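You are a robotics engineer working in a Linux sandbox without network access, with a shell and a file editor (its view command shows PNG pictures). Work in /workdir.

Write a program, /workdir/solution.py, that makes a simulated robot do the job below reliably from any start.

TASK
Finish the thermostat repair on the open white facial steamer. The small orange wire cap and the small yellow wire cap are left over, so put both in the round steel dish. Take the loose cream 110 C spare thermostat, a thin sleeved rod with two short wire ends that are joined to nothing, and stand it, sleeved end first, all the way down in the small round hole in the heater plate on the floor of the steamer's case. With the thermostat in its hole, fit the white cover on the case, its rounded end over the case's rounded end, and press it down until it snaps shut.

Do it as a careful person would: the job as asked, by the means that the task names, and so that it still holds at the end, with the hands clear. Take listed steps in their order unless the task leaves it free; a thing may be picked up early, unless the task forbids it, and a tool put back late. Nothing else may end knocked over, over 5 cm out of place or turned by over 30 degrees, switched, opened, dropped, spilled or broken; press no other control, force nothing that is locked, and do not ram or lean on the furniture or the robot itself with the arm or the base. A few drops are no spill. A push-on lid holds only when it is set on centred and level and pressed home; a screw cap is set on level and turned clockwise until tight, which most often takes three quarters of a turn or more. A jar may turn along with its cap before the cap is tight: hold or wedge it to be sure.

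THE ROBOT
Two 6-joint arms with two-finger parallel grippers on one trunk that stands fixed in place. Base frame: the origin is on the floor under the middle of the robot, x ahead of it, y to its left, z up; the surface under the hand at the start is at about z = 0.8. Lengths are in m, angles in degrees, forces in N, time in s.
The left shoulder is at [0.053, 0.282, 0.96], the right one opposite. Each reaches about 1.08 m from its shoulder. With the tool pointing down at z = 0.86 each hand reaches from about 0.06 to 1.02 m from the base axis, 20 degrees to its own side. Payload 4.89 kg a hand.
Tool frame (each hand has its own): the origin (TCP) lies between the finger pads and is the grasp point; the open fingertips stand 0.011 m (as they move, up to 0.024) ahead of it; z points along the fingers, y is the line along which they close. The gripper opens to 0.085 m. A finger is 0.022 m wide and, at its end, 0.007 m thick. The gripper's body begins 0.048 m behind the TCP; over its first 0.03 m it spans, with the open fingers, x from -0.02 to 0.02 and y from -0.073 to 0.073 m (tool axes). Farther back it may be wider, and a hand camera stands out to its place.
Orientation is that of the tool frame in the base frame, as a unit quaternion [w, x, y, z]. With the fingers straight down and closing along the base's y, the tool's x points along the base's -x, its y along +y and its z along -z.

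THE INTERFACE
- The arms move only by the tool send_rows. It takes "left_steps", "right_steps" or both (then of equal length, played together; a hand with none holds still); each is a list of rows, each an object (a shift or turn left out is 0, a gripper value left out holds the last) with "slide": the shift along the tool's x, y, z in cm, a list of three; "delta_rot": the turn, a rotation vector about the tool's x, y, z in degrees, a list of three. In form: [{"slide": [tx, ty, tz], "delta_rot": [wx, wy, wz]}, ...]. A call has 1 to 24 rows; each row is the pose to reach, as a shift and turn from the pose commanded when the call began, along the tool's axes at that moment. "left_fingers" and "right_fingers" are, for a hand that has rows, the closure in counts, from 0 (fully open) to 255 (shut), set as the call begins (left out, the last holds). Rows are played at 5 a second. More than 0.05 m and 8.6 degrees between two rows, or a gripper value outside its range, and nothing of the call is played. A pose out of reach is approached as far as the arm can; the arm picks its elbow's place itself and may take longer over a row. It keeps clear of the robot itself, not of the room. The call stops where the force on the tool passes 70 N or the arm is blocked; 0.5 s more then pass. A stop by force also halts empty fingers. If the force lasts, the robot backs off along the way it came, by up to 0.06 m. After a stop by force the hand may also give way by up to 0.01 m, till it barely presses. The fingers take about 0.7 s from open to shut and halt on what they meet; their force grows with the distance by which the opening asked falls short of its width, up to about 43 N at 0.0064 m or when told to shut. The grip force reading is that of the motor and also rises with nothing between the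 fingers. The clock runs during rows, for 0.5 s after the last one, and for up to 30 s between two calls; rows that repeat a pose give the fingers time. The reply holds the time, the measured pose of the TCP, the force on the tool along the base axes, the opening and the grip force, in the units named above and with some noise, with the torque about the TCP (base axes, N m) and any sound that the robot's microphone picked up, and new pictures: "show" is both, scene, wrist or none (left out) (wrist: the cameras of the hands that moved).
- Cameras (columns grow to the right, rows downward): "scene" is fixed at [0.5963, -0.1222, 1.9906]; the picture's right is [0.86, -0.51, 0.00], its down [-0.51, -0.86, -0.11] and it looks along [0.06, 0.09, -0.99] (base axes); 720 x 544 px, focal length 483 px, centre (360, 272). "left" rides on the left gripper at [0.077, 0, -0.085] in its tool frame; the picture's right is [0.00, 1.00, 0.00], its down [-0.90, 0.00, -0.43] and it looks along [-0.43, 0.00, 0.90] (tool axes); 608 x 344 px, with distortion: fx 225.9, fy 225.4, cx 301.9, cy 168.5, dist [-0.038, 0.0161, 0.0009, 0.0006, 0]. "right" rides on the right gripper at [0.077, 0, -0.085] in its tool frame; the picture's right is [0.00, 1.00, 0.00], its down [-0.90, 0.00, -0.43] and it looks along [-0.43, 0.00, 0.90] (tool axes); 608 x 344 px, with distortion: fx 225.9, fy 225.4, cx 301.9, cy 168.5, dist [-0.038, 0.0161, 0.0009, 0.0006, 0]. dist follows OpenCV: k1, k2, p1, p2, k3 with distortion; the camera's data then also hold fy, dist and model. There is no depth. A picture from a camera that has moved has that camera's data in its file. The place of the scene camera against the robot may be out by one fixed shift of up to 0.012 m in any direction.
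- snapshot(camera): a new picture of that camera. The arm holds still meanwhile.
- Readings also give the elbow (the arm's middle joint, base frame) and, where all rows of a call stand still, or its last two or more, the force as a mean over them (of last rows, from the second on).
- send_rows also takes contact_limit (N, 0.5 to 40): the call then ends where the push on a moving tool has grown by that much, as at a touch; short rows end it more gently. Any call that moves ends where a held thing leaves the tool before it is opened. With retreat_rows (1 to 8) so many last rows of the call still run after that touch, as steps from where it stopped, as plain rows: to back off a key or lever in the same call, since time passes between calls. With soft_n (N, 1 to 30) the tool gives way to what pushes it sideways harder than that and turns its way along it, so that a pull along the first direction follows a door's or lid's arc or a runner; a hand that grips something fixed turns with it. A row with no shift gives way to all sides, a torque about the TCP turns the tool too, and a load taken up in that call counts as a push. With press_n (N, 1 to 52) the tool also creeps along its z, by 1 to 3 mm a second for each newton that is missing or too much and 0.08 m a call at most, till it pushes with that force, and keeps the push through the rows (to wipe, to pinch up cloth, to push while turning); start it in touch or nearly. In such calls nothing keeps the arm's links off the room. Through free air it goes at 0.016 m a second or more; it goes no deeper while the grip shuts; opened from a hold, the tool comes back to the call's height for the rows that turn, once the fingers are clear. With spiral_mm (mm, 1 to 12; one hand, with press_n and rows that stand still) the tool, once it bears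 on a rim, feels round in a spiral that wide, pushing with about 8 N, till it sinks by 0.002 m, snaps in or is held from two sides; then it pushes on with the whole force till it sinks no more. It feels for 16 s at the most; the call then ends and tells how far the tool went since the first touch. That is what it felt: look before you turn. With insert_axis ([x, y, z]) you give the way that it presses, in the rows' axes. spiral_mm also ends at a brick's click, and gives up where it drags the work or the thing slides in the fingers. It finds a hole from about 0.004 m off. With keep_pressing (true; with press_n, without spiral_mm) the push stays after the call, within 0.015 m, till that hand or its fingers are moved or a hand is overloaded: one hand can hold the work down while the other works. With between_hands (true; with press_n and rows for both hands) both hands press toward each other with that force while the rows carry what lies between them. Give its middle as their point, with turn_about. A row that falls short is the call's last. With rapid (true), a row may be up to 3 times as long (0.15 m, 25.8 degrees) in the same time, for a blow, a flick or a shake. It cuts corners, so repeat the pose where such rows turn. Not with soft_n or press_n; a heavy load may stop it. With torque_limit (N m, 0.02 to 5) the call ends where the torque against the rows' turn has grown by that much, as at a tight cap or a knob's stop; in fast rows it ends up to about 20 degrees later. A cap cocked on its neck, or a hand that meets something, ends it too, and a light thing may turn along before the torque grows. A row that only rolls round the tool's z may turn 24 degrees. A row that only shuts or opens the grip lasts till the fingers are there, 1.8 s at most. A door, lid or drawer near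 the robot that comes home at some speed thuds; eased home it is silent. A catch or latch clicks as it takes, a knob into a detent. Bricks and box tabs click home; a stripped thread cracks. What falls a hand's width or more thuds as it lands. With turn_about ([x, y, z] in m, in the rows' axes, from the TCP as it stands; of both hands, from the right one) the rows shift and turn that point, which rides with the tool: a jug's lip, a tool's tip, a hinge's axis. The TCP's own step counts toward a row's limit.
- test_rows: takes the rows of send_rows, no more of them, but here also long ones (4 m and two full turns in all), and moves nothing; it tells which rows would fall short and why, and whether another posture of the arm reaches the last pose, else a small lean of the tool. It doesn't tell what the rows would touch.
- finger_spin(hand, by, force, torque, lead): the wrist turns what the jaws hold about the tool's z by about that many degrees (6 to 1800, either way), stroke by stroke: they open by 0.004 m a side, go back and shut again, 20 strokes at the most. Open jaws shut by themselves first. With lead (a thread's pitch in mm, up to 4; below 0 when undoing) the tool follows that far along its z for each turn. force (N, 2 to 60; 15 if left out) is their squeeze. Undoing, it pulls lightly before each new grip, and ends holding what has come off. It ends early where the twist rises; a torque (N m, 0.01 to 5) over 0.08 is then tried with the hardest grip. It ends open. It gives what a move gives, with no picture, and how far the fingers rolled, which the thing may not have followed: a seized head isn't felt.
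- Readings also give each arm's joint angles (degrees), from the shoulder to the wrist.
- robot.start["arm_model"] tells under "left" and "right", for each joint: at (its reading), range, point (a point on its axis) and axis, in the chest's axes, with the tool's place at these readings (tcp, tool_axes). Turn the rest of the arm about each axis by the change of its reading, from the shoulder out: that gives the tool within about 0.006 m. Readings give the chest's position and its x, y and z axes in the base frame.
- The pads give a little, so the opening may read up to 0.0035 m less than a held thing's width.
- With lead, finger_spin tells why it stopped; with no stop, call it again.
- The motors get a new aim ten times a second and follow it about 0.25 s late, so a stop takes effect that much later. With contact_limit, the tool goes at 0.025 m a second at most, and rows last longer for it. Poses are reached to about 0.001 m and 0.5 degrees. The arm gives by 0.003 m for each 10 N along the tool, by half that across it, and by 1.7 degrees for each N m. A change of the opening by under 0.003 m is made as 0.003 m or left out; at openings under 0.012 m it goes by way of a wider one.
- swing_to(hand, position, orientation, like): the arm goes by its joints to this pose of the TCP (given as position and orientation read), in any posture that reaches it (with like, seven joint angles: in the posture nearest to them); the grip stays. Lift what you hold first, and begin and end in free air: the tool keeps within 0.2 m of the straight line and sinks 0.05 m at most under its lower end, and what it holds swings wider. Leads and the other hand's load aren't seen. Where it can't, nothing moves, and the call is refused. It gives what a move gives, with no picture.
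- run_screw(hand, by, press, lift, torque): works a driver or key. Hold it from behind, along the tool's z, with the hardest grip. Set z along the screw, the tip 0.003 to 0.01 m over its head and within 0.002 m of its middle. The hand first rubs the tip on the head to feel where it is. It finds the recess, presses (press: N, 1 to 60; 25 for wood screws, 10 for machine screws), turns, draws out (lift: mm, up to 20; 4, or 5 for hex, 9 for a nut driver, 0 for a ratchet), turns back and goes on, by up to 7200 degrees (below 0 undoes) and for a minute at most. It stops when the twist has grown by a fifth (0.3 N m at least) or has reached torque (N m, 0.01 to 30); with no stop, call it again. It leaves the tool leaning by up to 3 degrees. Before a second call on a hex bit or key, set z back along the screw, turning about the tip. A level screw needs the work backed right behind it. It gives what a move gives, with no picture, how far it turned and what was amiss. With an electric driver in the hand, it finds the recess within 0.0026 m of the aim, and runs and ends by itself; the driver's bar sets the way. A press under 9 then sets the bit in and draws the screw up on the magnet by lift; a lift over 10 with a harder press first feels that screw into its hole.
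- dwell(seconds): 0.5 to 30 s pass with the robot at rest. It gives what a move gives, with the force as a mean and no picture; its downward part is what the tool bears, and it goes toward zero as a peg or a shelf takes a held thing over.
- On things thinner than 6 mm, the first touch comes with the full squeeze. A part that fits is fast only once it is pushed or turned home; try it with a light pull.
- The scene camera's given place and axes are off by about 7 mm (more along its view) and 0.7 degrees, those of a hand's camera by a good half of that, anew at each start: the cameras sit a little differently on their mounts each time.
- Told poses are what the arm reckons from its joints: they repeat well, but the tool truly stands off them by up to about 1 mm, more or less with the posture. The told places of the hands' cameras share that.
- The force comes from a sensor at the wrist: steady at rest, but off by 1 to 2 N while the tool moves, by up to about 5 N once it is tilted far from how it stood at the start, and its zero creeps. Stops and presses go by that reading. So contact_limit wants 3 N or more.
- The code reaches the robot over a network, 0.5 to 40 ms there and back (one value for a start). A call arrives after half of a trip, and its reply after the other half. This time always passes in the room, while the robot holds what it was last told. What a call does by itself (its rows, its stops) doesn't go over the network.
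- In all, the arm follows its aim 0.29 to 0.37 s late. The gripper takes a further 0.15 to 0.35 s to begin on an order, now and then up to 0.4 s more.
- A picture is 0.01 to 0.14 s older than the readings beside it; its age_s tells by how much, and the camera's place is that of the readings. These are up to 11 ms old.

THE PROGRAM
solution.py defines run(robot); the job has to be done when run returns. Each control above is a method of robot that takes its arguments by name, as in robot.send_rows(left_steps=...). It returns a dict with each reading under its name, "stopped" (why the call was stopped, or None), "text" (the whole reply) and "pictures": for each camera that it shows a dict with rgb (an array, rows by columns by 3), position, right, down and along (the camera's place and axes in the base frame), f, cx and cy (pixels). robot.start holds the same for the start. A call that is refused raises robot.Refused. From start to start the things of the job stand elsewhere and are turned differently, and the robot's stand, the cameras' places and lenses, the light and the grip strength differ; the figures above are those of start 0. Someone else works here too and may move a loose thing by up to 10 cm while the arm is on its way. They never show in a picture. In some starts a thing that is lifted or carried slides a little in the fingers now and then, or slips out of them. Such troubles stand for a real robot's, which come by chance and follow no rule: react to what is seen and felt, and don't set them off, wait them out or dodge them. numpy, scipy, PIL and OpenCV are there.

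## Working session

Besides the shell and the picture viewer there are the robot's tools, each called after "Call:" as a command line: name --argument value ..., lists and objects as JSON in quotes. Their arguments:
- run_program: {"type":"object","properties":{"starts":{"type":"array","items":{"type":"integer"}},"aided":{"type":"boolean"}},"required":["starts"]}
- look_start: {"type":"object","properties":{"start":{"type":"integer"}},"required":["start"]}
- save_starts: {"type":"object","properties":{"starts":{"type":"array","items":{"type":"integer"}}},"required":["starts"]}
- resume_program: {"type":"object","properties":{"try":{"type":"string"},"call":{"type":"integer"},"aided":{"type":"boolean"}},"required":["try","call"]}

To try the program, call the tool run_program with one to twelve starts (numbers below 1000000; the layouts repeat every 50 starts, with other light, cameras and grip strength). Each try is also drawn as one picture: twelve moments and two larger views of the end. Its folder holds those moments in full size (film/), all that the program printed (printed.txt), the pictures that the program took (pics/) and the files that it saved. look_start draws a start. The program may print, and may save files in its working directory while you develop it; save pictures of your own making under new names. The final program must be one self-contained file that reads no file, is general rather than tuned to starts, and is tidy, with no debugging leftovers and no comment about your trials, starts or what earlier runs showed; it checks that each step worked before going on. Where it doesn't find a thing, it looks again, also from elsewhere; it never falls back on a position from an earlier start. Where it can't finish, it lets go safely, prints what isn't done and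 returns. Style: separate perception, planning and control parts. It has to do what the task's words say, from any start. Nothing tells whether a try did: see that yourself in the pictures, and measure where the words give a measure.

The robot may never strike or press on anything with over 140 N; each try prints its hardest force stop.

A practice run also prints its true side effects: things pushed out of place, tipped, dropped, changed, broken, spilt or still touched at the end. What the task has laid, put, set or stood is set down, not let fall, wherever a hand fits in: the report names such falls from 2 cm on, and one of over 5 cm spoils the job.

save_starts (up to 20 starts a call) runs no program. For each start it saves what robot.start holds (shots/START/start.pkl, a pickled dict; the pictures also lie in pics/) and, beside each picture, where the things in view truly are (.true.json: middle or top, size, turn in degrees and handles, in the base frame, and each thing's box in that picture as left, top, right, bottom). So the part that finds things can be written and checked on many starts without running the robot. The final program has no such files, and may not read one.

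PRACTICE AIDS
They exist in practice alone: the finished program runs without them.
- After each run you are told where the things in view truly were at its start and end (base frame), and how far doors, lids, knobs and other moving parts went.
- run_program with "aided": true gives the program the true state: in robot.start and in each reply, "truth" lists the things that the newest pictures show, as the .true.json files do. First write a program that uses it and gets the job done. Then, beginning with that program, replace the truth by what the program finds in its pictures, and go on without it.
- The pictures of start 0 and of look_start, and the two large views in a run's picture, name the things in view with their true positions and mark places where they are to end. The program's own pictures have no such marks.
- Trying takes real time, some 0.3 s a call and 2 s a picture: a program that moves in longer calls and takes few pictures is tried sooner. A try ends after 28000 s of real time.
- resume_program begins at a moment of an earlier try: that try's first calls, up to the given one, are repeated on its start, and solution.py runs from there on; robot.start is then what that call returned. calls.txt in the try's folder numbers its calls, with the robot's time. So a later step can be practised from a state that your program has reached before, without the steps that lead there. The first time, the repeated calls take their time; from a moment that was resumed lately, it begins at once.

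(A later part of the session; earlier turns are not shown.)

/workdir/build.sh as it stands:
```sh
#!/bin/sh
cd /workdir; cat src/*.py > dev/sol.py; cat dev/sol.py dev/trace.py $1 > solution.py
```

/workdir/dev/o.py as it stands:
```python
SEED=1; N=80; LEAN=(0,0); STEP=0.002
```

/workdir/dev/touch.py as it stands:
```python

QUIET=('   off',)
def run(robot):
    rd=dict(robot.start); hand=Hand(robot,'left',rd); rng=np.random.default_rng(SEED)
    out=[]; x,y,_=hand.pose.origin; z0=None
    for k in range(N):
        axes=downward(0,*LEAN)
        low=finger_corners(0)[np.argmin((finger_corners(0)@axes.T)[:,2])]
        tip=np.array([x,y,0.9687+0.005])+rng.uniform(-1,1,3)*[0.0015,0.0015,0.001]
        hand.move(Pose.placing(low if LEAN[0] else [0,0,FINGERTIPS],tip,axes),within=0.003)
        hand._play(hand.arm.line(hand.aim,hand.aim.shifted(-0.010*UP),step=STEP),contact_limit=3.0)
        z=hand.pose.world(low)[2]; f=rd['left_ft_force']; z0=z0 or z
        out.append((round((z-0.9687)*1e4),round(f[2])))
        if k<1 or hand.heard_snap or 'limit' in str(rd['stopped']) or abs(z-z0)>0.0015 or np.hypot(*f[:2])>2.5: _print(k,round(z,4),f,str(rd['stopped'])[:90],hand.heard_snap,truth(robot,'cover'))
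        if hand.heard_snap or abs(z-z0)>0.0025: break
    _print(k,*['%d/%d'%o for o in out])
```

```bash
cd /workdir && cat src/0_head.py src/3_planning.py
```

```text
"""Finish the thermostat repair on the facial steamer.

The wire caps go into the steel dish, the spare thermostat into the heater hole, and the
cover onto the case.  Parts: geometry, the known shapes, perception, planning, control, job.
Lengths are in metres and angles in degrees, in the robot's base frame.
"""
import itertools
from dataclasses import dataclass, replace

import cv2
import numpy as np
from scipy.optimize import least_squares
from scipy.spatial.transform import Rotation


class Trouble(Exception):
    """A step did not work out; the message says what was seen or felt."""


# ---------------------------------------------------------------------------------------
# Geometry
# ---------------------------------------------------------------------------------------

UP = np.array([0.0, 0.0, 1.0])
FINGERS_DOWN = np.diag([-1.0, 1.0, -1.0])


def unit(vector):
    return vector / np.linalg.norm(vector, axis=-1, keepdims=True)


def wrap(angle):
    return (angle + 180.0) % 360.0 - 180.0


def bearing(vector):
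    return np.degrees(np.arctan2(vector[1], vector[0]))


def direction(heading):
    return np.array([np.cos(np.radians(heading)), np.sin(np.radians(heading)), 0.0])


def rotation(vector):
    return Rotation.from_rotvec(vector, degrees=True).as_matrix()


def rotation_vector(matrix):
    return Rotation.from_matrix(matrix).as_rotvec(degrees=True)


def swing(start, end):
    """The rotation vector of the shortest turn from one direction to another."""
    axis = np.cross(start, end)
    sine = np.linalg.norm(axis)
    return axis * np.degrees(np.arctan2(sine, start @ end)) / max(sine, 1e-12)


def downward(heading, lean=0.0, toward=None):
    """Tool axes with the fingers down and the camera facing `heading`.

    The fingers are then leaned to point toward `toward`, which is the heading if left out.
    """
    toward = heading if toward is None else toward
    return rotation(lean * direction(toward - 90)) @ rotation(heading * UP) @ FINGERS_DOWN


def robust_fit(misses, start, spread, noise):
    """The values, expected within `spread` of zero, for which most misses are within noise."""
    def residuals(values):
        miss = misses(values) / noise
        return np.append(np.sign(miss) * np.sqrt(np.log1p(miss ** 2)), values / spread)

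    return least_squares(residuals, start, x_scale=spread).x


@dataclass(frozen=True)
class Pose:
    """A frame: its origin and its axes as the columns of a matrix."""
    origin: np.ndarray
    axes: np.ndarray

    @staticmethod
    def level(origin, heading):
        return Pose(np.asarray(origin, float), rotation(heading * UP))

    @staticmethod
    def placing(local, point, axes):
        """The frame with these axes that has its point `local` at `point`."""
        return Pose(point - axes @ np.asarray(local, float), axes)

    @property
    def heading(self):
        return bearing(self.axes[:, 0])

    def world(self, local):
        return self.origin + np.asarray(local, float) @ self.axes.T

    def local(self, point):
        return (np.asarray(point, float) - self.origin) @ self.axes

    def shifted(self, shift):
        return Pose(self.origin + shift, self.axes)

    def at_height(self, z):
        return self.shifted((z - self.origin[2]) * UP)

    def toward(self, other, share):
        shift, turn = other.origin - self.origin, rotation_vector(other.axes @ self.axes.T)
        return Pose(self.origin + share * shift, rotation(share * turn) @ self.axes)

    def inverse(self):
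        return Pose(-self.origin @ self.axes, self.axes.T)

    def __matmul__(self, other):
        return Pose(self.world(other.origin), self.axes @ other.axes)


# ---------------------------------------------------------------------------------------
# Planning: arms and routes
# ---------------------------------------------------------------------------------------

# Places in the tool frame.
CAMERA = np.array([0.077, 0.0, -0.085])
SIGHT = np.array([-0.21, 0.0, 0.98])        # the line of sight that the fingers leave most free
FINGERTIPS = 0.024                          # ahead of the TCP, when the fingers are nearly shut
WRIST = np.array([0.0, 0.0, -0.242])        # where the last two axes of the arm meet
HAND = np.array([[x, side * y, z] for side in (-1, 1) for x, y, z in (
    (0.0, 0.02, FINGERTIPS), (0.0, 0.05, 0.01), (0.0, 0.073, -0.05), (0.10, 0.03, -0.07))])

WRIST_LINK = 0.10
WRIST_RADIUS = 0.055
ARM_REACH = 0.81    # of upper arm and forearm, with the elbow still a little bent

FULL_OPENING = 0.085
LOW_TRAVEL_Z = 0.89
LAMP_Z = 1.20       # behind the steamer a lamp hangs over the bench, down to about this height


def finger_counts(opening):
    return int(round(np.interp(opening, [0, 0.0059, 0.0149, 0.0285, FULL_OPENING],
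                               [255, 235, 210, 170, 0])))


def finger_corners(opening):
    """The two corners of a fingertip, the camera's side first.  They draw back as it opens."""
    ahead = np.interp(opening, [0.025, FULL_OPENING], [FINGERTIPS, 0.011])
    return np.array([[0.011, 0.0, ahead], [-0.011, 0.0, ahead]])


@dataclass(frozen=True)
class Arm:
    """What is needed of an arm's build to keep its elbow and wrist within their ranges."""
    base: np.ndarray
    wrist_offset: float

    @staticmethod
    def from_model(model, chest):
        base = np.array(model["point"][0], float)
        offset = (np.array(model["tcp"]) - base) @ np.array(model["axis"][1])
        return Arm(base + chest, -np.sign(base[1]) * abs(offset))

    @property
    def side(self):
        return np.sign(self.base[1])

    @property
    def parking(self):
        return Pose(np.array([0.36, 0.56 * self.side, 1.15]), downward(0))

    def plane(self, point):
        """The heading of the arm's plane when its hand is at the point."""
        reach = (point - self.base)[:2]
        sine = np.clip(self.wrist_offset / np.linalg.norm(reach), -1, 1)
        return bearing(reach) - np.degrees(np.arcsin(sine))

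    def overreach(self, pose):
        """The level shift by which the pose lies beyond the arm's reach."""
        wrist = pose.world(WRIST)
        outward = direction(self.plane(wrist))
        link = WRIST_LINK * unit(np.cross(pose.axes[:, 2], np.cross(UP, outward)))
        span = wrist - link - self.base
        return outward * max(0.0, span @ outward - np.sqrt(max(0.0, ARM_REACH ** 2 - span[2] ** 2)))

    def reaches(self, pose):
        return np.linalg.norm(self.overreach(pose)) < 0.001

    def _lean_and_heading(self, pose):
        lean = swing(-UP, pose.axes[:, 2])
        heading = bearing((rotation(lean).T @ pose.axes @ FINGERS_DOWN)[:, 0])
        plane = self.plane(pose.origin)
        return lean, plane + wrap(heading - plane)

    def line(self, start, end, step, turn=7.0):
        """Poses along a straight line, turning the way that the wrist's range allows."""
        (lean0, heading0), (lean1, heading1) = map(self._lean_and_heading, (start, end))
        angle = np.hypot(np.linalg.norm(lean1 - lean0), heading1 - heading0)
        count = int(np.ceil(max(np.linalg.norm(end.origin - start.origin) / step, angle / turn, 1)))
        return [Pose(start.origin + t * (end.origin - start.origin),
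                     rotation(lean0 + t * (lean1 - lean0))
                     @ downward(heading0 + t * (heading1 - heading0)))
                for t in np.arange(1, count + 1) / count]

    def path(self, waypoints, step, turn=7.0):
        return [pose for start, end in itertools.pairwise(waypoints)
                for pose in self.line(start, end, step, turn)]

    def postures(self, point, headings):
        """Tool axes for work at the point: upright first, then leaning to reach far or near."""
        plane = self.plane(point)
        outward = 1 if np.linalg.norm((point - self.base)[:2]) > 0.55 else -1
        return [downward(heading, outward * lean, plane)
                for lean in (0, 8, 16, 24, 32) for heading in headings]


@dataclass(frozen=True)
class Room:
    """What the hands keep clear of on their ways: the steamer, and the lamp behind it."""
    case: Pose

    def _under_lamp(self, pose):
        """How far the wrist reaches in behind the steamer, and how far above the lamp's height."""
        wrist = pose.world(WRIST)
        return wrist[0] - (self.case.origin[0] + 0.135), wrist[2] + WRIST_RADIUS - LAMP_Z

    def _hits_steamer(self, pose, body):
        points = self.case.local(pose.world(body))[:, None]
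        return np.all((points > STEAMER[:, 0] - 0.02) & (points < STEAMER[:, 1] + 0.02), axis=2).any()

    def is_clear(self, pose, body):
        return not self._hits_steamer(pose, body) and min(self._under_lamp(pose)) < 0.04

    def _way_up(self, arm, pose, z):
        """Waypoints up to the height, backing out from under the lamp where that is needed."""
        way = [pose.at_height(z)]
        behind, above = self._under_lamp(way[0])
        if min(behind, above) > 0:
            way = [pose.at_height(max(pose.origin[2], z - above)), way[0].shifted([-behind, 0, 0])]
        return [pose] + [waypoint.shifted(-arm.overreach(waypoint)) for waypoint in way]

    def routes(self, arm, start, goal, body):
        """Lists of waypoints to the goal: those round the steamer first, then one over it."""
        hang = -min((body @ pose.axes[2]).min() for pose in (start, goal))
        lowest = max(LOW_TRAVEL_Z, start.origin[2], goal.origin[2])
        for z in (lowest, max(lowest, RIM_Z + 0.03 + hang)):
            out, back = self._way_up(arm, start, z), self._way_up(arm, goal, z)
            middle = arm.line(out[-1], back[-1], 0.01)
            nearest = min(middle, key=lambda pose: np.linalg.norm(pose.origin - self.case.origin))
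            away = (nearest.origin - self.case.origin) * [1, 1, 0]
            detour = nearest.shifted(0.25 * direction(bearing(away)) - away)
            for between in ([], [detour]):
                waypoints = out + between + back[::-1]
                if not any(self._hits_steamer(pose, body) for pose in arm.path(waypoints[1:-1], 0.02)):
                    yield without_repeats(waypoints)[1:]


def without_repeats(poses):
    def same(a, b):
        return np.allclose(a.origin, b.origin, atol=2e-4) and np.allclose(a.axes, b.axes)

    return poses[:1] + [b for a, b in itertools.pairwise(poses) if not same(a, b)]


# ---------------------------------------------------------------------------------------
# Planning: where to look from and how to grip
# ---------------------------------------------------------------------------------------

def viewpoint(target, distance, axes):
    """The tool pose from which the hand's camera sees the target at that distance."""
    return Pose.placing(CAMERA + distance * SIGHT, target, axes)


def viewpoints(arm, target, distance, heading=None):
    """Such poses in their order of preference."""
    heading = arm.plane(target) if heading is None else heading
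    return [viewpoint(target, distance + farther, axes)
            for farther in (0.0, 0.08) for turn in (0, -45, 45, -90, 90)
            for axes in arm.postures(target, [heading + turn])]


def overview_poses(arm):
    """Poses from which the hand's camera sees its half of the bench."""
    return [Pose(np.array([x, y * arm.side, 1.16]), downward(heading * arm.side, lean))
            for x, y, heading, lean in ((0.40, 0.45, -40, -10), (0.42, 0.22, 0, 0),
                                        (0.42, 0.16, -85, -12), (0.60, 0.22, -30, 10),
                                        (0.62, 0.42, 0, 0))]


def ring_poses(arm, target):
    """Views of the target in many orientations, on which a camera can be calibrated."""
    plane = arm.plane(target)
    return [viewpoint(target, distance,
                      downward(plane + arm.side * heading, lean, plane + arm.side * toward))
            for heading, lean, toward, distance in (
                (-110, 0, 0, 0.26), (-110, 25, -110, 0.26), (-55, -12, -55, 0.24), (0, 25, 0, 0.26),
                (0, -12, 0, 0.22), (55, 15, -40, 0.26), (110, 25, 110, 0.26), (110, 0, 0, 0.24),
                (160, 0, 0, 0.24))]


def cap_grasps(arm, cap):
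    """Tool poses with the fingertips on either side of the cap."""
    plane = arm.plane(cap.origin)
    headings = sorted((cap.heading, cap.heading + 180), key=lambda h: abs(wrap(h - plane)))
    return [Pose.placing([0, 0, FINGERTIPS - CAP.width / 2], cap.origin, axes)
            for axes in arm.postures(cap.origin, headings)]


def dish_places(arm, dish, side):
    """Tool poses with the fingertips on the floor of the dish, to one side of its middle."""
    plane = arm.plane(dish.origin)
    spot = dish.at_height(DISH_FLOOR_Z).origin + side * 0.017 * direction(plane + 90)
    return [Pose.placing([0, 0, FINGERTIPS], spot, axes)
            for axes in arm.postures(spot, [plane, plane - 45, plane + 45])]


# The thermostat's frame in the hand that lifts it off the bench by its sleeve, and in the
# hand that then takes it over by its wires.
BY_SLEEVE = Pose(np.array([-0.010, 0.0, FINGERTIPS - 0.0032]), FINGERS_DOWN)
BY_WIRES = Pose(np.array([0.0065, 0.0, 0.049]), np.array([[0.0, 1, 0], [0, 0, -1], [-1, 0, 0]]))
TIP = np.array([-THERMOSTAT.length / 2 - THERMOSTAT_TIP, 0.0, 0.0])     # in its own frame


def handover_poses(giver, dish):
    """The poses of giver and taker, leaning toward each other over a free part of the bench."""
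    def room_from_dish(place):      # also behind the rod, as the giver's camera sees it
        return min(np.linalg.norm(place[:2] - [0, 0.08 * giver.side] - dish.origin[:2]), 0.18)

    place = max((np.array([0.40, y * giver.side, 0.93]) for y in (0.18, 0.26, 0.0)), key=room_from_dish)
    give = Pose(place, downward(-90 * giver.side, 45))
    take = Pose.placing(BY_WIRES.origin, give.world(BY_SLEEVE.origin), downward(0, 45, 90 * giver.side))
    return give, take


def lay_down_pose(arm, spot):
    """The tool pose in which a thermostat held by its wires lies as flat as it can at the spot."""
    return Pose.placing(BY_WIRES.world(TIP), spot, downward(90 * arm.side, -60))


def insertion_pose(case, rod):
    """The tool pose that has the rod, given in the tool frame, upright at the hole's mouth."""
    axes = downward(case.heading - 79)      # the hand fits between the wires this way round
    axes = rotation(swing(axes @ rod.axes[:, 0], UP)) @ axes
    return Pose.placing(rod.world(TIP), case.world(HOLE), axes)


def search_offsets():
    """Level shifts in rings round the aim, nearest first."""
    return [radius * direction(360 * k / count)
            for radius, count in ((0.0, 1), (0.0025, 6), (0.005, 10)) for k in range(count)]


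# The cover is too wide for one hand, and droops from its small catch.  So it is only slid by
# the catch, and is carried between the fingertips of both hands, which lean toward its ends.
# They are fully open, as half-open fingers tighten by themselves when they are wedged apart.
# These are the frames of the tools in that of the cover.
AT_CATCH = Pose(np.array([0.1184, 0.0, FINGERTIPS - COVER_FEET]), downward(180))
AT_NOSE = Pose.placing(finger_corners(FULL_OPENING)[0], [0.0940, 0, 0.0035], downward(0, -33))
AT_REAR = Pose.placing(finger_corners(FULL_OPENING)[0], [-0.1083, 0, 0.0035], downward(180, -33))
CARRY_Z = RIM_Z + COVER_FEET + 0.02


def midway(front, back):
    """The frame between two tools that face each other, with x toward the front one."""
    x = unit(front.origin - back.origin)
    z = unit(np.cross(x, front.axes[:, 1] - back.axes[:, 1]))
    return Pose((front.origin + back.origin) / 2, np.column_stack([x, np.cross(z, x), z]))


def beside_catch(cover):
    """The tool pose from which the open fingers slide in on either side of the catch."""
    return cover @ AT_CATCH.shifted([0.0055, 0, 0])


def beside_ends(cover, gap, height=0.0):
    """The tool poses that stand off the cover's nose and off its rear by the gap."""
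    return cover @ AT_NOSE.shifted([gap, 0, height]), cover @ AT_REAR.shifted([-gap, 0, height])


def above_ends(cover):
    """Tool poses that look at the ends: the one at the nose is higher than the steamer."""
    return beside_ends(cover, 0.055, 0.18)[0], beside_ends(cover, 0.035, 0.11)[1]


def alongside(case, cover):
    """The place for the cover on its side of the steamer, near enough for both hands."""
    side = np.sign(case.local(cover.origin)[1])
    return (case @ Pose.level([-0.197, 0.171 * side, 0], -2 * side)).at_height(BENCH_Z + COVER_FEET)


def drawing_route(cover, place, grip_z):
    """Tool poses that slide the cover into line with the place, and then along that line.

    The nose is lifted a little on the way, so that it rides over the edge of a mat.
    """
    heel = np.array([COVER.points[:, 0].min(), 0, -COVER_FEET])
    nose_up = Pose.placing(heel, heel, rotation([0, -2.5, 0]))
    in_line = place.shifted(min(0.0, place.local(cover.origin)[0]) * place.axes[:, 0])
    return [pose.at_height(grip_z - AT_CATCH.origin[2]) @ nose_up @ AT_CATCH
            for pose in (cover, in_line, place)]


def carrying_route(cover, case):
    """Poses of the cover: up beside the steamer, across, and down to just over the rim."""
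    seat = case @ SEAT
    return [cover.shifted(0.03 * cover.axes[:, 0]).at_height(CARRY_Z), seat.at_height(CARRY_Z),
            seat.at_height(RIM_Z + COVER_FEET + 0.004)]


def cover_misfit(place, cover):
    """How far the cover's outline lies from the place at most, seen from above."""
    return np.linalg.norm((cover.world(COVER.points) - place.world(COVER.points))[:, :2], axis=1).max()


def pressing_poses(arm, case):
    """Tool poses with the shut fingertips on the middle of the seated cover."""
    middle = (case @ SEAT).world([-0.013, 0, COVER_TOP])
    return [Pose.placing([0, 0, FINGERTIPS], middle, downward(heading))
            for heading in (case.heading - 90, arm.plane(middle))]
```

```bash
cd /workdir && cat src/4_control.py
```

```text
# ---------------------------------------------------------------------------------------
# Control
# ---------------------------------------------------------------------------------------

ROWS_PER_CALL = 24
FREE_FORCE = 15.0       # the most that the wrist's sensor reads when nothing is in the way
ROUGHLY = 0.005         # how near is near enough in free air
SQUEEZE = 12.0          # between the two hands when they carry


def play(paths, **options):
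    """Plays a list of poses for one hand or for each, and tells whether that was stopped."""
    robot = next(iter(paths)).robot
    for first in range(0, max(map(len, paths.values())), ROWS_PER_CALL):
        parts = {hand: poses[first:first + ROWS_PER_CALL] for hand, poses in paths.items()}
        rows = {hand.name + "_steps": hand.rows(part) for hand, part in parts.items()}
        try:
            reply = robot.send_rows(**rows, **options)
        except robot.Refused as refusal:
            raise Trouble(f"a move was refused: {refusal}") from refusal
        for hand, part in parts.items():
            hand.take_in(reply, part)
        if reply["stopped"]:
            return True
    return False


@dataclass(frozen=True)
class Load:
    """A held thing: its points in the tool frame, the range of its width, and a resting place."""
    name: str
    points: np.ndarray
    widths: tuple
    rest: Pose


class Hand:
    """One arm with its gripper and camera.  `aim` is the pose last commanded."""

    def __init__(self, robot, name, readings):
        self.robot, self.name, self.readings = robot, name, readings
        self.arm = Arm.from_model(robot.start["arm_model"][name], readings["chest position"])
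        self.aim = self.pose
        self.mount, self.gains = np.zeros(6), np.ones(3)
        self.load = None
        self.heard_snap = False

    @property
    def pose(self):
        w, x, y, z = self.readings[self.name + "_orientation"]
        return Pose(np.array(self.readings[self.name + "_position"], float),
                    Rotation.from_quat([x, y, z, w]).as_matrix())

    @property
    def opening(self):
        return self.readings[self.name + "_gripper_width"]

    @property
    def body(self):
        return np.vstack([HAND, self.load.points]) if self.load else HAND

    def rows(self, poses):
        return [{"slide": (100 * self.aim.local(pose.origin)).tolist(),
                 "delta_rot": rotation_vector(self.aim.axes.T @ pose.axes).tolist()}
                for pose in poses]

    def take_in(self, reply, poses):
        """Notes what came of playing the poses.  After a stop the aim lies on the way to them."""
        self.readings.update(reply)
        self.heard_snap |= "snap" in str(reply.get("heard"))
        if reply["stopped"]:
            way, body = self.arm.path([self.aim, *poses], step=0.0003, turn=0.1), self.pose.world(HAND)
            self.aim = min(way, key=lambda pose: np.linalg.norm(pose.world(HAND) - body))
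        else:
            self.aim = poses[-1]
        if self.load and self.opening < self.load.widths[0]:
            lost, self.load = self.load, None
            raise Trouble(f"the {lost.name} slipped out of the {self.name} hand")

    def _play(self, poses, opening=None, **options):
        if opening is not None:
            options[self.name + "_fingers"] = finger_counts(opening)
        return play({self: poses}, **options)

    def can_follow(self, waypoints):
        if not all(map(self.arm.reaches, waypoints)):
            return False
        poses = self.arm.path([self.aim, *waypoints], step=0.25, turn=45)
        try:
            reply = self.robot.test_rows(**{self.name + "_steps": self.rows(poses)})
        except self.robot.Refused:
            return False
        return not any("fall short" in key for key in reply)

    def move(self, goal, step=0.04, opening=None, within=0.0013):
        """Goes straight to the pose through free air, and backs off from anything that it meets."""
        start, step = self.aim, min(step, 0.025) if self.load else step
        for still_settling in (True, False, False, False):
            if self._play(self.arm.line(self.aim, goal, step) + [goal], opening):
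                self.aim = self.pose
                raise Trouble(f"the {self.name} hand was stopped: {self.readings['stopped']}")
            if np.linalg.norm(self.readings[self.name + "_ft_force"]) > FREE_FORCE:
                self._play(self.arm.line(self.aim, start, 0.01)[:4])
                raise Trouble(f"the {self.name} hand met something")
            miss = np.linalg.norm(self.pose.origin - goal.origin)
            turned = np.linalg.norm(rotation_vector(self.pose.axes @ goal.axes.T)) > 1.0
            if miss < within and not turned:
                return
            if not still_settling:
                self.aim = self.pose if turned else Pose(self.pose.origin, goal.axes)
        if miss > within + 0.002:
            raise Trouble(f"the {self.name} hand fell short of its goal")

    def settle(self, goal):
        """Goes to the pose; where the wrist sticks short of its heading, it comes at it anew."""
        for turn in (0.7, -0.7, 0.7, -0.7, 0.7):
            self.move(goal)
            if abs(wrap(self.pose.heading - goal.heading)) < 0.12:
                return
            self.move(Pose(goal.origin, rotation(turn * UP) @ goal.axes))
        self.move(goal)

    def travel(self, room, goals, above=0.0, opening=None):
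        """Goes to the first of the goals that it can reach, or stops that far above it."""
        for goal in goals:
            hover = goal.shifted(above * UP)
            for route in room.routes(self.arm, self.aim, hover, self.body):
                if room.is_clear(hover, self.body) and self.can_follow([*route, goal]):
                    for waypoint in route:
                        self.move(waypoint, opening=opening, within=ROUGHLY)
                    if above:
                        self.move(hover)
                    return goal
        raise Trouble(f"the {self.name} hand has no way to its goal")

    def park(self, room):
        """Goes out of the other hand's way.  Until the room is known, the hand is high above it."""
        goal = self.arm.parking
        if np.linalg.norm(self.aim.origin - goal.origin) > 0.01:
            routes = room.routes(self.arm, self.aim, goal, self.body) if room else ()
            for waypoint in next(iter(routes), [goal]):
                self.move(waypoint, within=ROUGHLY)

    def feel(self, shift, force=3.0):
        """Moves slowly by at most `shift`, and tells whether something was touched."""
        poses = self.arm.line(self.aim, self.aim.shifted(shift), step=0.002)
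        return self._play(poses, contact_limit=force)

    def creep(self, goal):
        """Goes slowly to the pose where room is tight, and backs off from anything that it meets."""
        start = self.aim
        if self._play(self.arm.line(start, goal, step=0.005, turn=1.5), contact_limit=7.0):
            way_back = self.arm.line(self.aim, start, step=0.005, turn=1.5)
            self._play(way_back[:8], contact_limit=FREE_FORCE)
            raise Trouble(f"the {self.name} hand met something")

    def nudge(self, shift):
        self.move(self.aim.shifted(shift), step=0.015)

    def press(self, force):
        self._play([self.aim] * 4, press_n=force)

    def grip(self, opening):
        """Sets the fingers, which lets go of any load, and gives the opening that they reach."""
        self.load = None
        self._play([self.aim], opening)
        return self.opening

    def take(self, load, opening=0.0):
        """Shuts the fingers, and checks by their opening that they hold the thing."""
        before = self.opening
        if not load.widths[0] < self.grip(opening) < load.widths[1]:
            self.grip(before)
            raise Trouble(f"the {self.name} hand did not get hold of the {load.name}")
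        self.load = load

    def let_go(self):
        self.grip(self.opening + 0.012)

    def look(self):
        reply = self.robot.snapshot(camera=self.name)
        self.readings.update(reply)
        view = View.from_picture(reply["pictures"][self.name], self.opening)
        return view.corrected(self.mount, self.gains)

    def look_from(self, poses):
        """Views from those of the poses, all high over the bench, that the arm can reach."""
        views = []
        for pose in poses:
            if self.can_follow([pose]):
                self.move(pose, opening=FULL_OPENING, within=ROUGHLY)
                views.append(self.look())
        return views

    def calibrate(self, views):
        """Calibrates the camera on its first views, and gives them corrected."""
        mount, gains = calibrate_mount(views), calibrate_colours(views)
        self.mount, self.gains = self.mount + mount, self.gains * gains
        return [view.corrected(mount, gains) for view in views]


class Pair:
    """The two hands, carrying a thing between them."""

    def __init__(self, front, back):
        self.hands = front, back

    @property
    def span(self):
        return np.linalg.norm(self.hands[0].pose.origin - self.hands[1].pose.origin)

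    @property
    def squeeze(self):
        front, back = (np.array(hand.readings[hand.name + "_ft_force"]) for hand in self.hands)
        return (front - back) @ self.pose.axes[:, 0] / 2

    @property
    def pose(self):
        return midway(*(hand.pose for hand in self.hands))

    def _paths(self, frames):
        grasps = {hand: self.pose.inverse() @ hand.aim for hand in self.hands}
        return {hand: [frame @ grasp for frame in frames] for hand, grasp in grasps.items()}

    def _line(self, goal, step):
        start = self.pose
        count = int(np.linalg.norm(goal.origin - start.origin) / step) + 1
        return [start.toward(goal, k / count) for k in range(1, count + 1)]

    def can_follow(self, frames):
        return all(hand.can_follow(poses) for hand, poses in self._paths(frames).items())

    def spread(self, distance):
        """Moves the hands apart by the distance, or together."""
        shift = distance / 2 * self.pose.axes[:, 0]
        play({hand: [hand.aim.shifted(sign * share * shift) for share in (0.25, 0.5, 0.75, 1)]
              for hand, sign in zip(self.hands, (1, -1))})

    def take(self, span):
        """Closes in until the thing, which is expected to keep the hands that far apart, is held."""
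        self.spread(span + 0.002 - self.span)
        play({hand: [hand.aim] * 8 for hand in self.hands}, between_hands=True, press_n=SQUEEZE)
        if abs(self.span - span) > 0.005:
            raise Trouble("the hands did not get hold of what they should carry")

    def carry(self, goal):
        """Moves both hands as one, so that their spring keeps up the squeeze."""
        if play(self._paths(self._line(goal, 0.01) + [goal])) or self.squeeze < 0.4 * SQUEEZE:
            raise Trouble("the hands lost their hold on the way")

    def set_down(self, reach):
        """Sinks by at most the reach, until the thing is borne."""
        play(self._paths(self._line(self.pose.shifted(-reach * UP), 0.002)), contact_limit=3.0)

    def let_go(self):
        self.spread(0.026)
```

```bash
cd /workdir && head -c 29000 src/5_job.py
```

```text
# ---------------------------------------------------------------------------------------
# The job
# ---------------------------------------------------------------------------------------

TRIES = 12


class Job:
    """The steps of the repair, with what has been seen of the bench so far."""

    def __init__(self, robot):
        readings = dict(robot.start)
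        self.hands = [Hand(robot, name, readings) for name in ("left", "right")]
        self.overview = []
        self.room = self.dish = self.cover = None
        self.thermostat_stood = False

    @property
    def case(self):
        return self.room.case

    def hands_for(self, point):
        """The hand on the point's side of the bench, and the other, which it sends out of the way."""
        hand, other = self.hands if point[1] > self.case.origin[1] - 0.03 else self.hands[::-1]
        other.park(self.room)
        return hand, other

    def clear_hands(self):
        """Sets down what the hands hold, and parks them."""
        for hand in sorted(self.hands, key=lambda hand: hand.load is not None):
            if hand.load:
                hand.travel(self.room, [hand.load.rest], above=0.04)
                hand.feel(-0.06 * UP)
                hand.let_go()
            hand.park(self.room)

    # -- Looking ------------------------------------------------------------------------

    def look_over_bench(self, hand):
        views = hand.look_from(overview_poses(hand.arm))
        hand.park(self.room)
        return views

    def survey(self):
        """Finds the steamer, and calibrates the hand cameras on views of it."""
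        self.clear_hands()
        seen = [self.look_over_bench(hand) for hand in self.hands]
        rough, _ = search_outline(seen[0] + seen[1], RIM, RIM_Z, BENCH_AREA, ALL_HEADINGS)
        note("rough", rough)
        self.overview = []
        for hand, views in zip(self.hands, seen):
            views += hand.look_from(ring_poses(hand.arm, rough.origin))
            hand.park(self.room)
            self.overview += hand.calibrate(views)
        case = find_case(self.overview, around(rough.origin, 0.05))
        if case is None:
            raise Trouble("the open steamer was not found")
        self.room = Room(case)

    def find(self, name, finder):
        """Finds a thing in the last views of the whole bench, or else in new ones."""
        found = finder(self.overview, BENCH_AREA) if self.overview else None
        if found is None:
            self.clear_hands()
            self.overview = [view for hand in self.hands for view in self.look_over_bench(hand)]
            found = finder(self.overview, BENCH_AREA)
        if found is None:
            raise Trouble(f"the {name} was not found")
        note("found", name, found)
        return found

    def look_at(self, hand, place, distance, heading=None):
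        hand.travel(self.room, viewpoints(hand.arm, place, distance, heading),
                    opening=None if hand.load else FULL_OPENING)
        return hand.look()

    def look_closely(self, hand, name, finder, place, distance, heading=None):
        """Looks where a thing was last seen, following it if it has moved; gives pose and view."""
        heading = hand.arm.plane(place) if heading is None else heading
        for farther, turn in ((0.0, 0), (0.07, 50), (0.07, -50)):
            view = self.look_at(hand, place, distance + farther, heading + turn)
            found = finder([view], around(place, 0.15))
            if found is not None and (farther or np.linalg.norm(found.origin - place) > 0.05):
                place = found.origin
                view = self.look_at(hand, place, distance, heading + turn)
                found = finder([view], around(place, 0.05))
            note("close", name, found)
            if found is not None:
                return found, view
        self.overview = []
        raise Trouble(f"the {name} is no longer where it was seen")

    def measure_case(self, hand, turn):
        case, view = self.look_closely(hand, "steamer", find_case, self.case.origin, 0.22,
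                                       self.case.heading + turn)
        self.room = Room(case)
        return view

    def touch_bench(self, hand, reach, lift):
        """Lowers the fingertips until they touch the bench or the mat, and lifts them just off it."""
        touched = hand.feel(-reach * UP)
        note("bench", hand.pose)
        if not touched or hand.pose.world(finger_corners(hand.opening))[:, 2].min() > BENCH_Z + 0.010:
            raise Trouble("the fingers did not come down on the bench")
        hand.move(hand.aim.at_height(hand.pose.origin[2] + lift))

    # -- The wire caps ------------------------------------------------------------------

    def measure_dish(self, hand):
        """Gives the number of caps in the dish."""
        try:
            self.dish, view = self.look_closely(hand, "dish", find_dish, self.dish.origin, 0.20)
        except Trouble:
            self.dish = None
            raise
        return count_caps_in_dish(view, self.dish)

    def pick_cap(self):
        def finder(views, area):
            return find_loose_cap(views, area, self.case, self.dish)

        rough = self.find("wire cap", finder)
        hand, _ = self.hands_for(rough.origin)
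        cap, _ = self.look_closely(hand, "wire cap", finder, rough.origin, 0.19)
        hand.travel(self.room, cap_grasps(hand.arm, cap), above=0.03, opening=0.026)
        self.touch_bench(hand, 0.045, lift=0.001)
        hand.take(Load("wire cap", HAND[:1], (0.006, 0.016), hand.aim), opening=0.004)
        note("gripped", hand.pose, hand.opening)
        return hand

    def put_cap_in_dish(self, hand):
        for _ in range(TRIES):
            side = -1 if self.measure_dish(hand) else 1
            hand.travel(self.room, dish_places(hand.arm, self.dish, side), above=0.04)
            touched = hand.feel(-0.05 * UP)
            note("down", hand.pose, hand.opening)
            if touched and find_dish([hand.look()], around(self.dish.origin, 0.01)):
                hand.let_go()
                return
        raise Trouble("the wire cap did not come down in the dish")

    def stow_caps(self):
        self.dish = self.dish or self.find("dish", find_dish)
        hand, _ = self.hands_for(self.dish.origin)
        for _ in range(2 - self.measure_dish(hand)):
            hand = self.pick_cap()
            self.put_cap_in_dish(hand)
        if self.measure_dish(hand) < 2:
            raise Trouble("there are not two wire caps to be seen in the dish")

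    # -- The thermostat -----------------------------------------------------------------

    def pick_thermostat(self):
        """Lifts it by its sleeve; gives the hand that holds it, and the other."""
        def finder(views, area):
            return find_thermostat(views, area, self.case)

        rough = self.find("thermostat", finder)
        hand, other = self.hands_for(rough.origin)
        rough, view = self.look_closely(hand, "thermostat", finder, rough.origin, 0.17)
        sleeve = measure_thermostat(view, rough)
        if sleeve is None:
            self.overview = []
            raise Trouble("what was taken for the thermostat does not look like it")
        note("sleeve", sleeve)
        hand.travel(self.room, [sleeve @ BY_SLEEVE.inverse()], above=0.03, opening=0.028)
        self.touch_bench(hand, 0.045, lift=0.001)
        hand.take(Load("thermostat", BY_SLEEVE.world([TIP, -2 * TIP]), (0.004, 0.009), hand.aim))
        note("gripped", hand.pose, hand.opening)
        return hand, other

    def hand_over(self, giver, taker):
        """Passes the thermostat on, so that it sticks out along the fingers, held by its wires."""
        give, take = handover_poses(giver.arm, self.dish)
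        short = take.shifted(-0.06 * take.axes[:, 2])
        rest = lay_down_pose(taker.arm, giver.load.rest.world(BY_SLEEVE.origin))
        giver.travel(self.room, [give])
        taker.travel(self.room, [short], opening=0.026)
        taker.move(take, step=0.02)
        try:
            taker.take(Load("thermostat", BY_WIRES.world([TIP]), (0.0005, 0.004), rest))
        except Trouble:
            taker.move(short, step=0.02)
            raise
        note("wires", taker.pose, taker.opening)
        giver.grip(0.028)
        giver.nudge(-0.04 * give.axes[:, 2])

    def measure_held_thermostat(self, watcher, holder):
        """Its frame in the tool frame of the hand that holds it."""
        expected = holder.pose @ BY_WIRES
        watcher.move(viewpoint(expected.origin, 0.18, watcher.aim.axes), opening=FULL_OPENING)
        rod, score = fit_sleeve(watcher.look(), expected, 0.012, range(-20, 21))
        note("rod", holder.pose.inverse() @ rod, score, rotation_vector(expected.axes.T @ rod.axes).round(1))
        if score < 0.5:
            raise Trouble("the thermostat is not to be seen in the hand")
        return holder.pose.inverse() @ rod

    def sink_thermostat(self, hand, mouth):
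        """Lowers it until it sinks no more, and gives the depth of its tip under the mouth."""
        depth = -np.inf
        for force in (3.0, 4.0, 4.0, 4.0):
            before = depth
            if not hand.feel((mouth.origin[2] - HOLE_DEPTH - 0.012 - hand.aim.origin[2]) * UP, force):
                raise Trouble("the thermostat met nothing where the hole should be")
            depth = mouth.origin[2] - hand.pose.origin[2]
            note("depth", hand.pose, depth)
            if not 0.004 < depth < HOLE_DEPTH - 0.003 or depth < before + 0.001:
                break
        return depth

    def insert_thermostat(self, hand, rod):
        """Feels for the hole, and lets go only where the rod has gone down to its bottom."""
        mouth = insertion_pose(self.case, rod)
        hand.travel(self.room, [mouth], above=0.14)
        try:
            hand.move(mouth.shifted(0.05 * UP), step=0.02)
            for offset in search_offsets():
                hand.move(mouth.shifted(offset).at_height(hand.aim.origin[2]))
                if self.sink_thermostat(hand, mouth) > HOLE_DEPTH - 0.006:
                    hand.let_go()
                    self.thermostat_stood = True
                    return
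                clear_z = max(mouth.origin[2], hand.aim.origin[2]) + 0.004
                hand.move(hand.aim.at_height(clear_z), step=0.015)
            raise Trouble("the thermostat did not find the hole")
        finally:
            hand.move(hand.aim.at_height(mouth.origin[2] + 0.14), step=0.015)

    def fit_thermostat(self):
        if not self.thermostat_stood:
            giver, taker = self.pick_thermostat()
            self.hand_over(giver, taker)
            rod = self.measure_held_thermostat(giver, taker)
            giver.park(self.room)
            self.measure_case(taker, -79)
            self.insert_thermostat(taker, rod)
        view = self.measure_case(self.hands_for(self.case.world(HOLE))[0], -140)
        note("plain", hole_plainness([view], self.case))
        if hole_plainness([view], self.case) > 0.5:
            self.thermostat_stood = False
            raise Trouble("the hole still looks empty")

    # -- The cover ----------------------------------------------------------------------

    def slide_cover(self, hand, cover, route):
        """From beside the catch, moves in to the cover's wall, shuts, and follows the route."""
        try:
            hand.move(hand.aim.shifted(-0.008 * cover.axes[:, 0]), step=0.003)
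            hand.take(Load("cover", HAND[:1], (0.008, 0.012), hand.aim))
            note("gripped", hand.pose, hand.opening)
            for pose in route:
                hand.creep(pose)
            hand.settle(route[-1])
            hand.feel(-0.01 * UP)
            note("slid", hand.pose, hand.opening)
        finally:
            self.cover = hand.aim @ AT_CATCH.inverse()
            hand.grip(0.025)
            hand.nudge(0.08 * UP)

    def draw_cover_alongside(self):
        """Slides it over the bench to where both hands reach it, and gives that place."""
        rough, self.cover = self.cover or self.find("cover", find_cover), None
        hand, _ = self.hands_for(rough.origin)
        cover, _ = self.look_closely(hand, "cover", find_cover, rough.origin, 0.22, rough.heading - 90)
        self.cover, place = cover, alongside(self.case, cover)
        if cover_misfit(place, cover) > 0.005:
            hover = beside_catch(cover).shifted(0.02 * UP)
            above = 0.02 if self.room.is_clear(hover, hand.body) else 0.15
            hand.travel(self.room, [hover], above, opening=0.022)
            hand.creep(hover)
            self.touch_bench(hand, 0.03, lift=0.0005)
            self.overview = []
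            self.slide_cover(hand, cover, drawing_route(cover, place, hand.aim.origin[2]))
            hand.move((place @ AT_CATCH).shifted(-0.1 * place.axes[:, 0]).at_height(CARRY_Z + 0.03))
        return place

    def reach_for_ends(self, pair, place):
        """Brings the hands down at the ends of the cover, if it still lies at the place."""
        for hand, pose in reversed(list(zip(pair.hands, above_ends(place)))):
            hand.travel(self.room, [pose], opening=FULL_OPENING)
        cover = measure_cover([hand.look() for hand in pair.hands], place)
        note("staged", place, cover, cover and rotation_vector(place.axes.T @ cover.axes).round(1), truth(pair.hands[0].robot, "cover"))
        if cover is None or cover_misfit(place, cover) > 0.008:
            raise Trouble("the cover is not where it was drawn to")
        cover = Pose.level(cover.origin, cover.heading)
        for hand, pose in zip(pair.hands, beside_ends(cover, 0.01, 0.015)):
            hand.creep(pose)
            self.touch_bench(hand, 0.035, lift=0.0005)

    def carry_cover(self, pair):
        """Lifts it, sees how it is held, and sets it on the case."""
        pair.take(np.linalg.norm(AT_NOSE.origin - AT_REAR.origin))
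        note("span", pair.span, pair.pose)
        pair.carry(pair.pose.shifted(0.02 * UP))
        expected = pair.pose @ midway(AT_NOSE, AT_REAR).inverse()
        cover = measure_cover([hand.look() for hand in pair.hands], expected)
        note("held", cover, cover and expected.inverse() @ cover, cover and rotation_vector(expected.axes.T @ cover.axes).round(2), truth(pair.hands[0].robot, "cover"))
        route = cover and [pose @ cover.inverse() @ pair.pose
                           for pose in carrying_route(cover, self.case)]
        if not route or not pair.can_follow(route):
            pair.set_down(0.025)
            raise Trouble("the cover cannot be carried as it is held")
        for pose in route + route[-1:]:
            pair.carry(pose)
            note("carried", pair.span, pair.squeeze, [h.opening for h in pair.hands], (pair.pose.origin - pose.origin).round(4), wrap(pair.pose.heading - pose.heading), truth(pair.hands[0].robot, "cover"))
        pair.set_down(COVER_FEET + 0.002)
        note("laid", pair.span, (pair.pose.origin - pose.origin).round(4), pair.hands[0].readings["left_ft_force"], pair.hands[0].readings["right_ft_force"], truth(pair.hands[0].robot, "cover"))

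    def lay_cover(self, nose_hand, rear_hand):
        self.measure_case(nose_hand, -90)
        pair = Pair(nose_hand, rear_hand)
        place = self.draw_cover_alongside()
        try:
            self.reach_for_ends(pair, place)
            self.carry_cover(pair)
        finally:
            pair.let_go()
            for hand in pair.hands:
                hand.move(hand.aim.at_height(max(hand.aim.origin[2] + 0.03, CARRY_Z + 0.02)), step=0.02)

    def look_at_cover_on_case(self, hand):
        """Gives its pose, or None if it is not to be seen there."""
        for turn in (0, 50, -50):
            view = self.look_at(hand, self.case.origin, 0.22, self.case.heading - 90 + turn)
            if looks_open(view, self.case):
                break
            cover = find_cover_on_case(view, self.case)
            note("seat", cover and self.case.inverse() @ cover, cover and cover_misfit(self.case, cover), truth(hand.robot, "cover"))
            if cover is not None:
                return cover
        return None

    def slide_cover_home(self, hand, cover):
        """Takes the cover by its catch where it lies askew on the rim, and slides it into its seat."""
        z = RIM_Z + FINGERTIPS + 0.001
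        hand.travel(self.room, [beside_catch(cover).at_height(z)], above=0.04, opening=0.018)
        if hand.feel(-0.04 * UP):
            hand.move(hand.aim.at_height(hand.pose.origin[2] + 0.001))
        self.slide_cover(hand, cover, [(self.case @ AT_CATCH).at_height(hand.aim.origin[2] + 0.001)])

    def press_cover(self, hand):
        """Presses on it with growing force, if it lies low enough, until it snaps."""
        top = hand.travel(self.room, pressing_poses(hand.arm, self.case), above=0.03, opening=0.0)
        hand.feel(-0.036 * UP)
        note("top", hand.pose.origin[2] - top.origin[2])
        if abs(hand.pose.origin[2] - top.origin[2]) < 0.005:
            for force in range(10, 53, 6):
                if not hand.heard_snap:
                    hand.press(force)
        hand.move(top.shifted(0.04 * UP), step=0.015)
        return hand.heard_snap

    def fit_cover(self):
        hand, other = self.hands_for(self.case.world(AT_CATCH.origin))
        if self.look_at_cover_on_case(hand) is None:
            self.lay_cover(hand, other)
            other.park(self.room)
        for _ in range(TRIES):
            cover = self.look_at_cover_on_case(hand)
            if cover is None:
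                raise Trouble("the cover is not to be seen on the case")
            if hand.heard_snap:
                return
            if cover_misfit(self.case, cover) > 0.0035 or not self.press_cover(hand):
                self.slide_cover_home(hand, cover)
        raise Trouble("the cover did not snap shut")

    # -- The whole ----------------------------------------------------------------------

    def attempt(self, step):
        """Tries a step several times, with empty hands each time; tells whether it worked."""
        for _ in range(TRIES):
            try:
                self.clear_hands()
                step()
                return True
            except Trouble as trouble:
                print(f"Trouble: {trouble}.")
        return False


def run(robot):
    job = Job(robot)
    steps = [("find the open steamer", job.survey),
             ("put both wire caps in the dish", job.stow_caps),
             ("stand the spare thermostat in the hole", job.fit_thermostat),
             ("fit the cover and snap it shut", job.fit_cover)]
    while steps and job.attempt(steps[0][1]):
        print(f"Done: {steps.pop(0)[0]}.")
    if not job.attempt(job.clear_hands):
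        print("Not done: clear the hands.")
    for task, _ in steps:
        print(f"Not done: {task}.")
```

```bash
cd /workdir && cat dev/trace.py; echo 'SEED=1; N=60; LEAN=(8,0); STEP=0.002' > dev/o.py && ./build.sh "dev/touch.py dev/o.py" && tail -5 solution.py; cat runs/065_start154/printed.txt | tail; cat runs/064_start300/printed.txt | tail
```

```text
import pickle as _pk, time as _tm
np.set_printoptions(precision=4, suppress=True, linewidth=200)
_R={}
import os as _os
QUIET=('rough','found','close','area','bench','down','gripped','sleeve','wires','depth','plain','dark','share','slid','span','carried','rod','staged','held','laid','   off','top','seat')
def note(tag,*a):
    out=[]
    for x in a:
        if isinstance(x,Pose): out.append(f"{x.origin.round(4).tolist()} h{x.heading:.2f}")
        elif isinstance(x,(float,np.floating)): out.append(f"{x:.4f}")
        else: out.append(str(x))
    head=f"[{_R.get('rd',{}).get('clock',0):.0f} p{_R.get('n',0)-1}]"
    with open('log.txt','a') as f: _print(head,tag,*out,file=f)
    if tag not in QUIET: _print(head,tag,*out,flush=True)
_print=print
def print(*a):
    with open('log.txt','a') as f: _print(*a,file=f)
    _print(*a,flush=True)
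_look=Hand.look; _init=Hand.__init__; _play0=play
def _init2(s,robot,name,rd): _init(s,robot,name,rd); _R['rd']=rd; _R['aided']='truth' in rd
def _look2(s):
    v=_look(s); n=_R.get('n',0); _R['n']=n+1
    _pk.dump(dict(rgb=v.rgb,free=v.free,camera=(v.camera.origin,v.camera.axes),lens=v.lens,dist=v.distortion,hand=s.name,tool=(s.pose.origin,s.pose.axes),width=s.opening,mount=s.mount,gains=s.gains,truth=s.readings.get('truth')),open(f'p{n}.pkl','wb'))
    return v
def play(paths,**k):
    a0={s:s.aim for s in paths}
    try: return _play0(paths,**k)
    finally:
      for s,poses in paths.items():
        r=s.readings
        if (r.get('stopped') and not (k.get('contact_limit') and 'as much as was asked' in r['stopped'])) or r.get('heard'): note('   !',s.name,str(r.get('stopped'))[:110],r.get('heard'),s.pose,s.opening)
        e=s.pose.origin-poses[-1].origin
        if r.get('stopped'):
            d=unit(poses[-1].origin-a0[s].origin+1e-9); e=e-d*(e@d)
        if np.linalg.norm(e)>0.008 and len(paths)==1 and not k.get('press_n'): note('   off',s.name,(e*1e3).round(1),s.pose,r[s.name+'_joint angles'],r[s.name+'_ft_force'],len(poses),k)
        r.pop('heard',None)
Hand.look=_look2; Hand.__init__=_init2
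def truth(robot,name,cam='scene'):
    if not _R.get('aided'): return ''
    r=robot.snapshot(camera=cam)
    return [(t.get('centre'),t.get('yaw'),t.get('tilt'),t.get('foot_top_z')) for t in r.get('truth') or [] if name in t['name']]
        out.append((round((z-0.9687)*1e4),round(f[2])))
        if k<1 or hand.heard_snap or 'limit' in str(rd['stopped']) or abs(z-z0)>0.0015 or np.hypot(*f[:2])>2.5: _print(k,round(z,4),f,str(rd['stopped'])[:90],hand.heard_snap,truth(robot,'cover'))
        if hand.heard_snap or abs(z-z0)>0.0025: break
    _print(k,*['%d/%d'%o for o in out])
SEED=1; N=60; LEAN=(8,0); STEP=0.002
0 0.969 [0.0, -0.7, -1.4] stopped in row 6 (left hand): the force on the tool changed by as much as was asked; the c False [([0.647, 0.093, 0.953], -90.0, 0, [0.937, 0.969])]
1 0.9686 [-4.2, -2.0, 7.8] stopped in row 5 (left hand): the force on the tool changed by as much as was asked; the c False [([0.645, 0.093, 0.953], -90.0, 0, [0.937, 0.969])]
[528 p-1]    ! left stopped in row 5 (left hand): the force on the tool changed by as much as was asked; the commanded pose now li snap [0.6425, 0.0794, 1.0] h-179.76 0.0000
3 0.9759 [-1.5, -0.8, -2.0] stopped in row 5 (left hand): the force on the tool changed by as much as was asked; the c True [([0.646, 0.093, 0.953], -90.0, 0, [0.937, 0.969])]
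3 3/-1 -1/8 0/0 72/-2
0 0.9686 [-0.5, 0.4, 0.2] [-1.5, 1.1, 9.4] None False [([0.645, -0.007, 0.953], -90.0, 0, [0.937, 0.969])]
1 0.9697 [-0.5, -0.6, -1.0] [-1.9, 1.2, 10.1] None False [([0.646, -0.007, 0.953], -90.0, 0, [0.937, 0.969])]
[428 p-1]    ! left stopped in row 6 (left hand): the force on the tool changed by as much as was asked; the commanded pose now li snap [0.6454, -0.0202, 0.9931] h-0.34 0.0000
2 0.9691 [-0.2, -0.1, 1.5] [-1.5, 1.0, 10.1] None True [([0.645, -0.008, 0.953], -90.0, 0, [0.937, 0.969])]
2 [0, -1, 2]
```

Call:
resume_program --try "042_start154" --call 347 --aided true

```text
start 154: the program ran to its end; ended at 529 s after 10 calls; force stops 0; side effects: steamer/cap is still touched; picture: runs/066_start154/film.png
truly, at the start (base frame, m): wire cap middle [0.894, 0.416, 0.81], turned 96.0 degrees; steel parts dish middle [0.341, 0.13, 0.821], turned 152.0 degrees; wire cap middle [0.902, 0.377, 0.81], turned 79.0 degrees; spare thermostat middle [0.401, -0.05, 0.804], turned 90.0 degrees; heater hole top [0.673, 0.11, 0.819], turned -90.0 degrees; facial steamer middle [0.645, 0.092, 0.875], turned -90.0 degrees; steam nozzle middle [0.645, -0.15, 0.87], turned to 0.0 degrees (shut 0.0, open 90.0); insulation offcut middle [0.55, -0.25, 0.802], turned 30.0 degrees; insulation offcut middle [0.595, -0.295, 0.802], turned 110.0 degrees; arm set screw middle [0.641, 0.058, 0.886], turned to 0.0 degrees (shut 0.0, open 540.0); heat knob middle [0.546, 0.076, 0.889], turned to 35.0 degrees (shut -35.0, open 35.0); white switch lead middle [0.605, 0.163, 0.9]; insulating tape middle [0.65, 0.435, 0.814], turned 50.0 degrees; wired thermostat middle [0.596, 0.068, 0.844], turned 177.0 degrees; pliers middle [0.559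, -0.418, 0.808], turned -15.0 degrees; white lamp lead middle [0.619, 0.176, 0.881]
truly, at the end (base frame, m): wire cap middle [0.348, 0.145, 0.819], turned 63.0 degrees; steel parts dish middle [0.341, 0.13, 0.821], turned 152.0 degrees; wire cap middle [0.333, 0.114, 0.819], turned 63.0 degrees; facial steamer middle [0.645, 0.092, 0.875], turned -90.0 degrees; steamer cover middle [0.645, 0.092, 0.953], turned -90.0 degrees; heat knob middle [0.546, 0.076, 0.889], turned to 35.0 degrees (shut -35.0, open 35.0); steamer power switch middle [0.542, 0.131, 0.884], turned to -25.0 degrees (shut -25.0, open 25.0); steam nozzle middle [0.645, -0.15, 0.87], turned to 0.0 degrees (shut 0.0, open 90.0); foam mat middle [0.721, 0.247, 0.802], turned -86.0 degrees; bit screwdriver middle [0.829, 0.07, 0.817], turned 104.0 degrees; insulating tape middle [0.705, 0.295, 0.814], turned -70.0 degrees; burnt thermostat middle [0.865, 0.314, 0.809], turned 107.0 degrees; soldering station dial middle [0.915, -0.12, 0.839], turned to 0.0 degrees (shut 0.0, open 270.0); insulation offcut middle [0.55, -0.25, 0.802], turned 30.0 degrees; insulating tape middle [0.65, 0.435, 0.814], turned 50.0 degrees; soldering iron middle [0.975, -0.114, 0.898], turned 0.0 degrees
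truly, parts that move: steam nozzle turns from 0 (shut) to 90 (open) degrees: 0 at the start, 0 to 0 on the way, 0 at the end; arm set screw turns from 0 (shut) to 540 (open) degrees: 0 at the start, 0 to 0 on the way, 0 at the end; heat knob turns from -35 (shut) to 35 (open) degrees: 35 at the start, 35 to 35 on the way, 35 at the end; steamer power switch turns from -25 (shut) to 25 (open) degrees: -25 at the start, -25 to -25 on the way, -25 at the end; soldering station dial turns from 0 (shut) to 270 (open) degrees: 0 at the start, 0 to 0 on the way, 0 at the end
0 0.9685 [-0.7, -0.3, 0.8] stopped in row 6 (left hand): the force on the tool changed by as much as was asked; the c False [([0.645, 0.093, 0.953], -90.0, 0, [0.937, 0.969])]
[529 p-1]    ! left stopped in row 6 (left hand): the force on the tool changed by as much as was asked; the commanded pose now li snap [0.6519, 0.079, 0.9943] h-179.89 0.0000
3 0.969 [0.5, -2.0, 0.9] stopped in row 6 (left hand): the force on the tool changed by as much as was asked; the c True [([0.645, 0.092, 0.953], -90.0, 0, [0.937, 0.969])]
3 -2/1 0/3 -1/0 3/1
```

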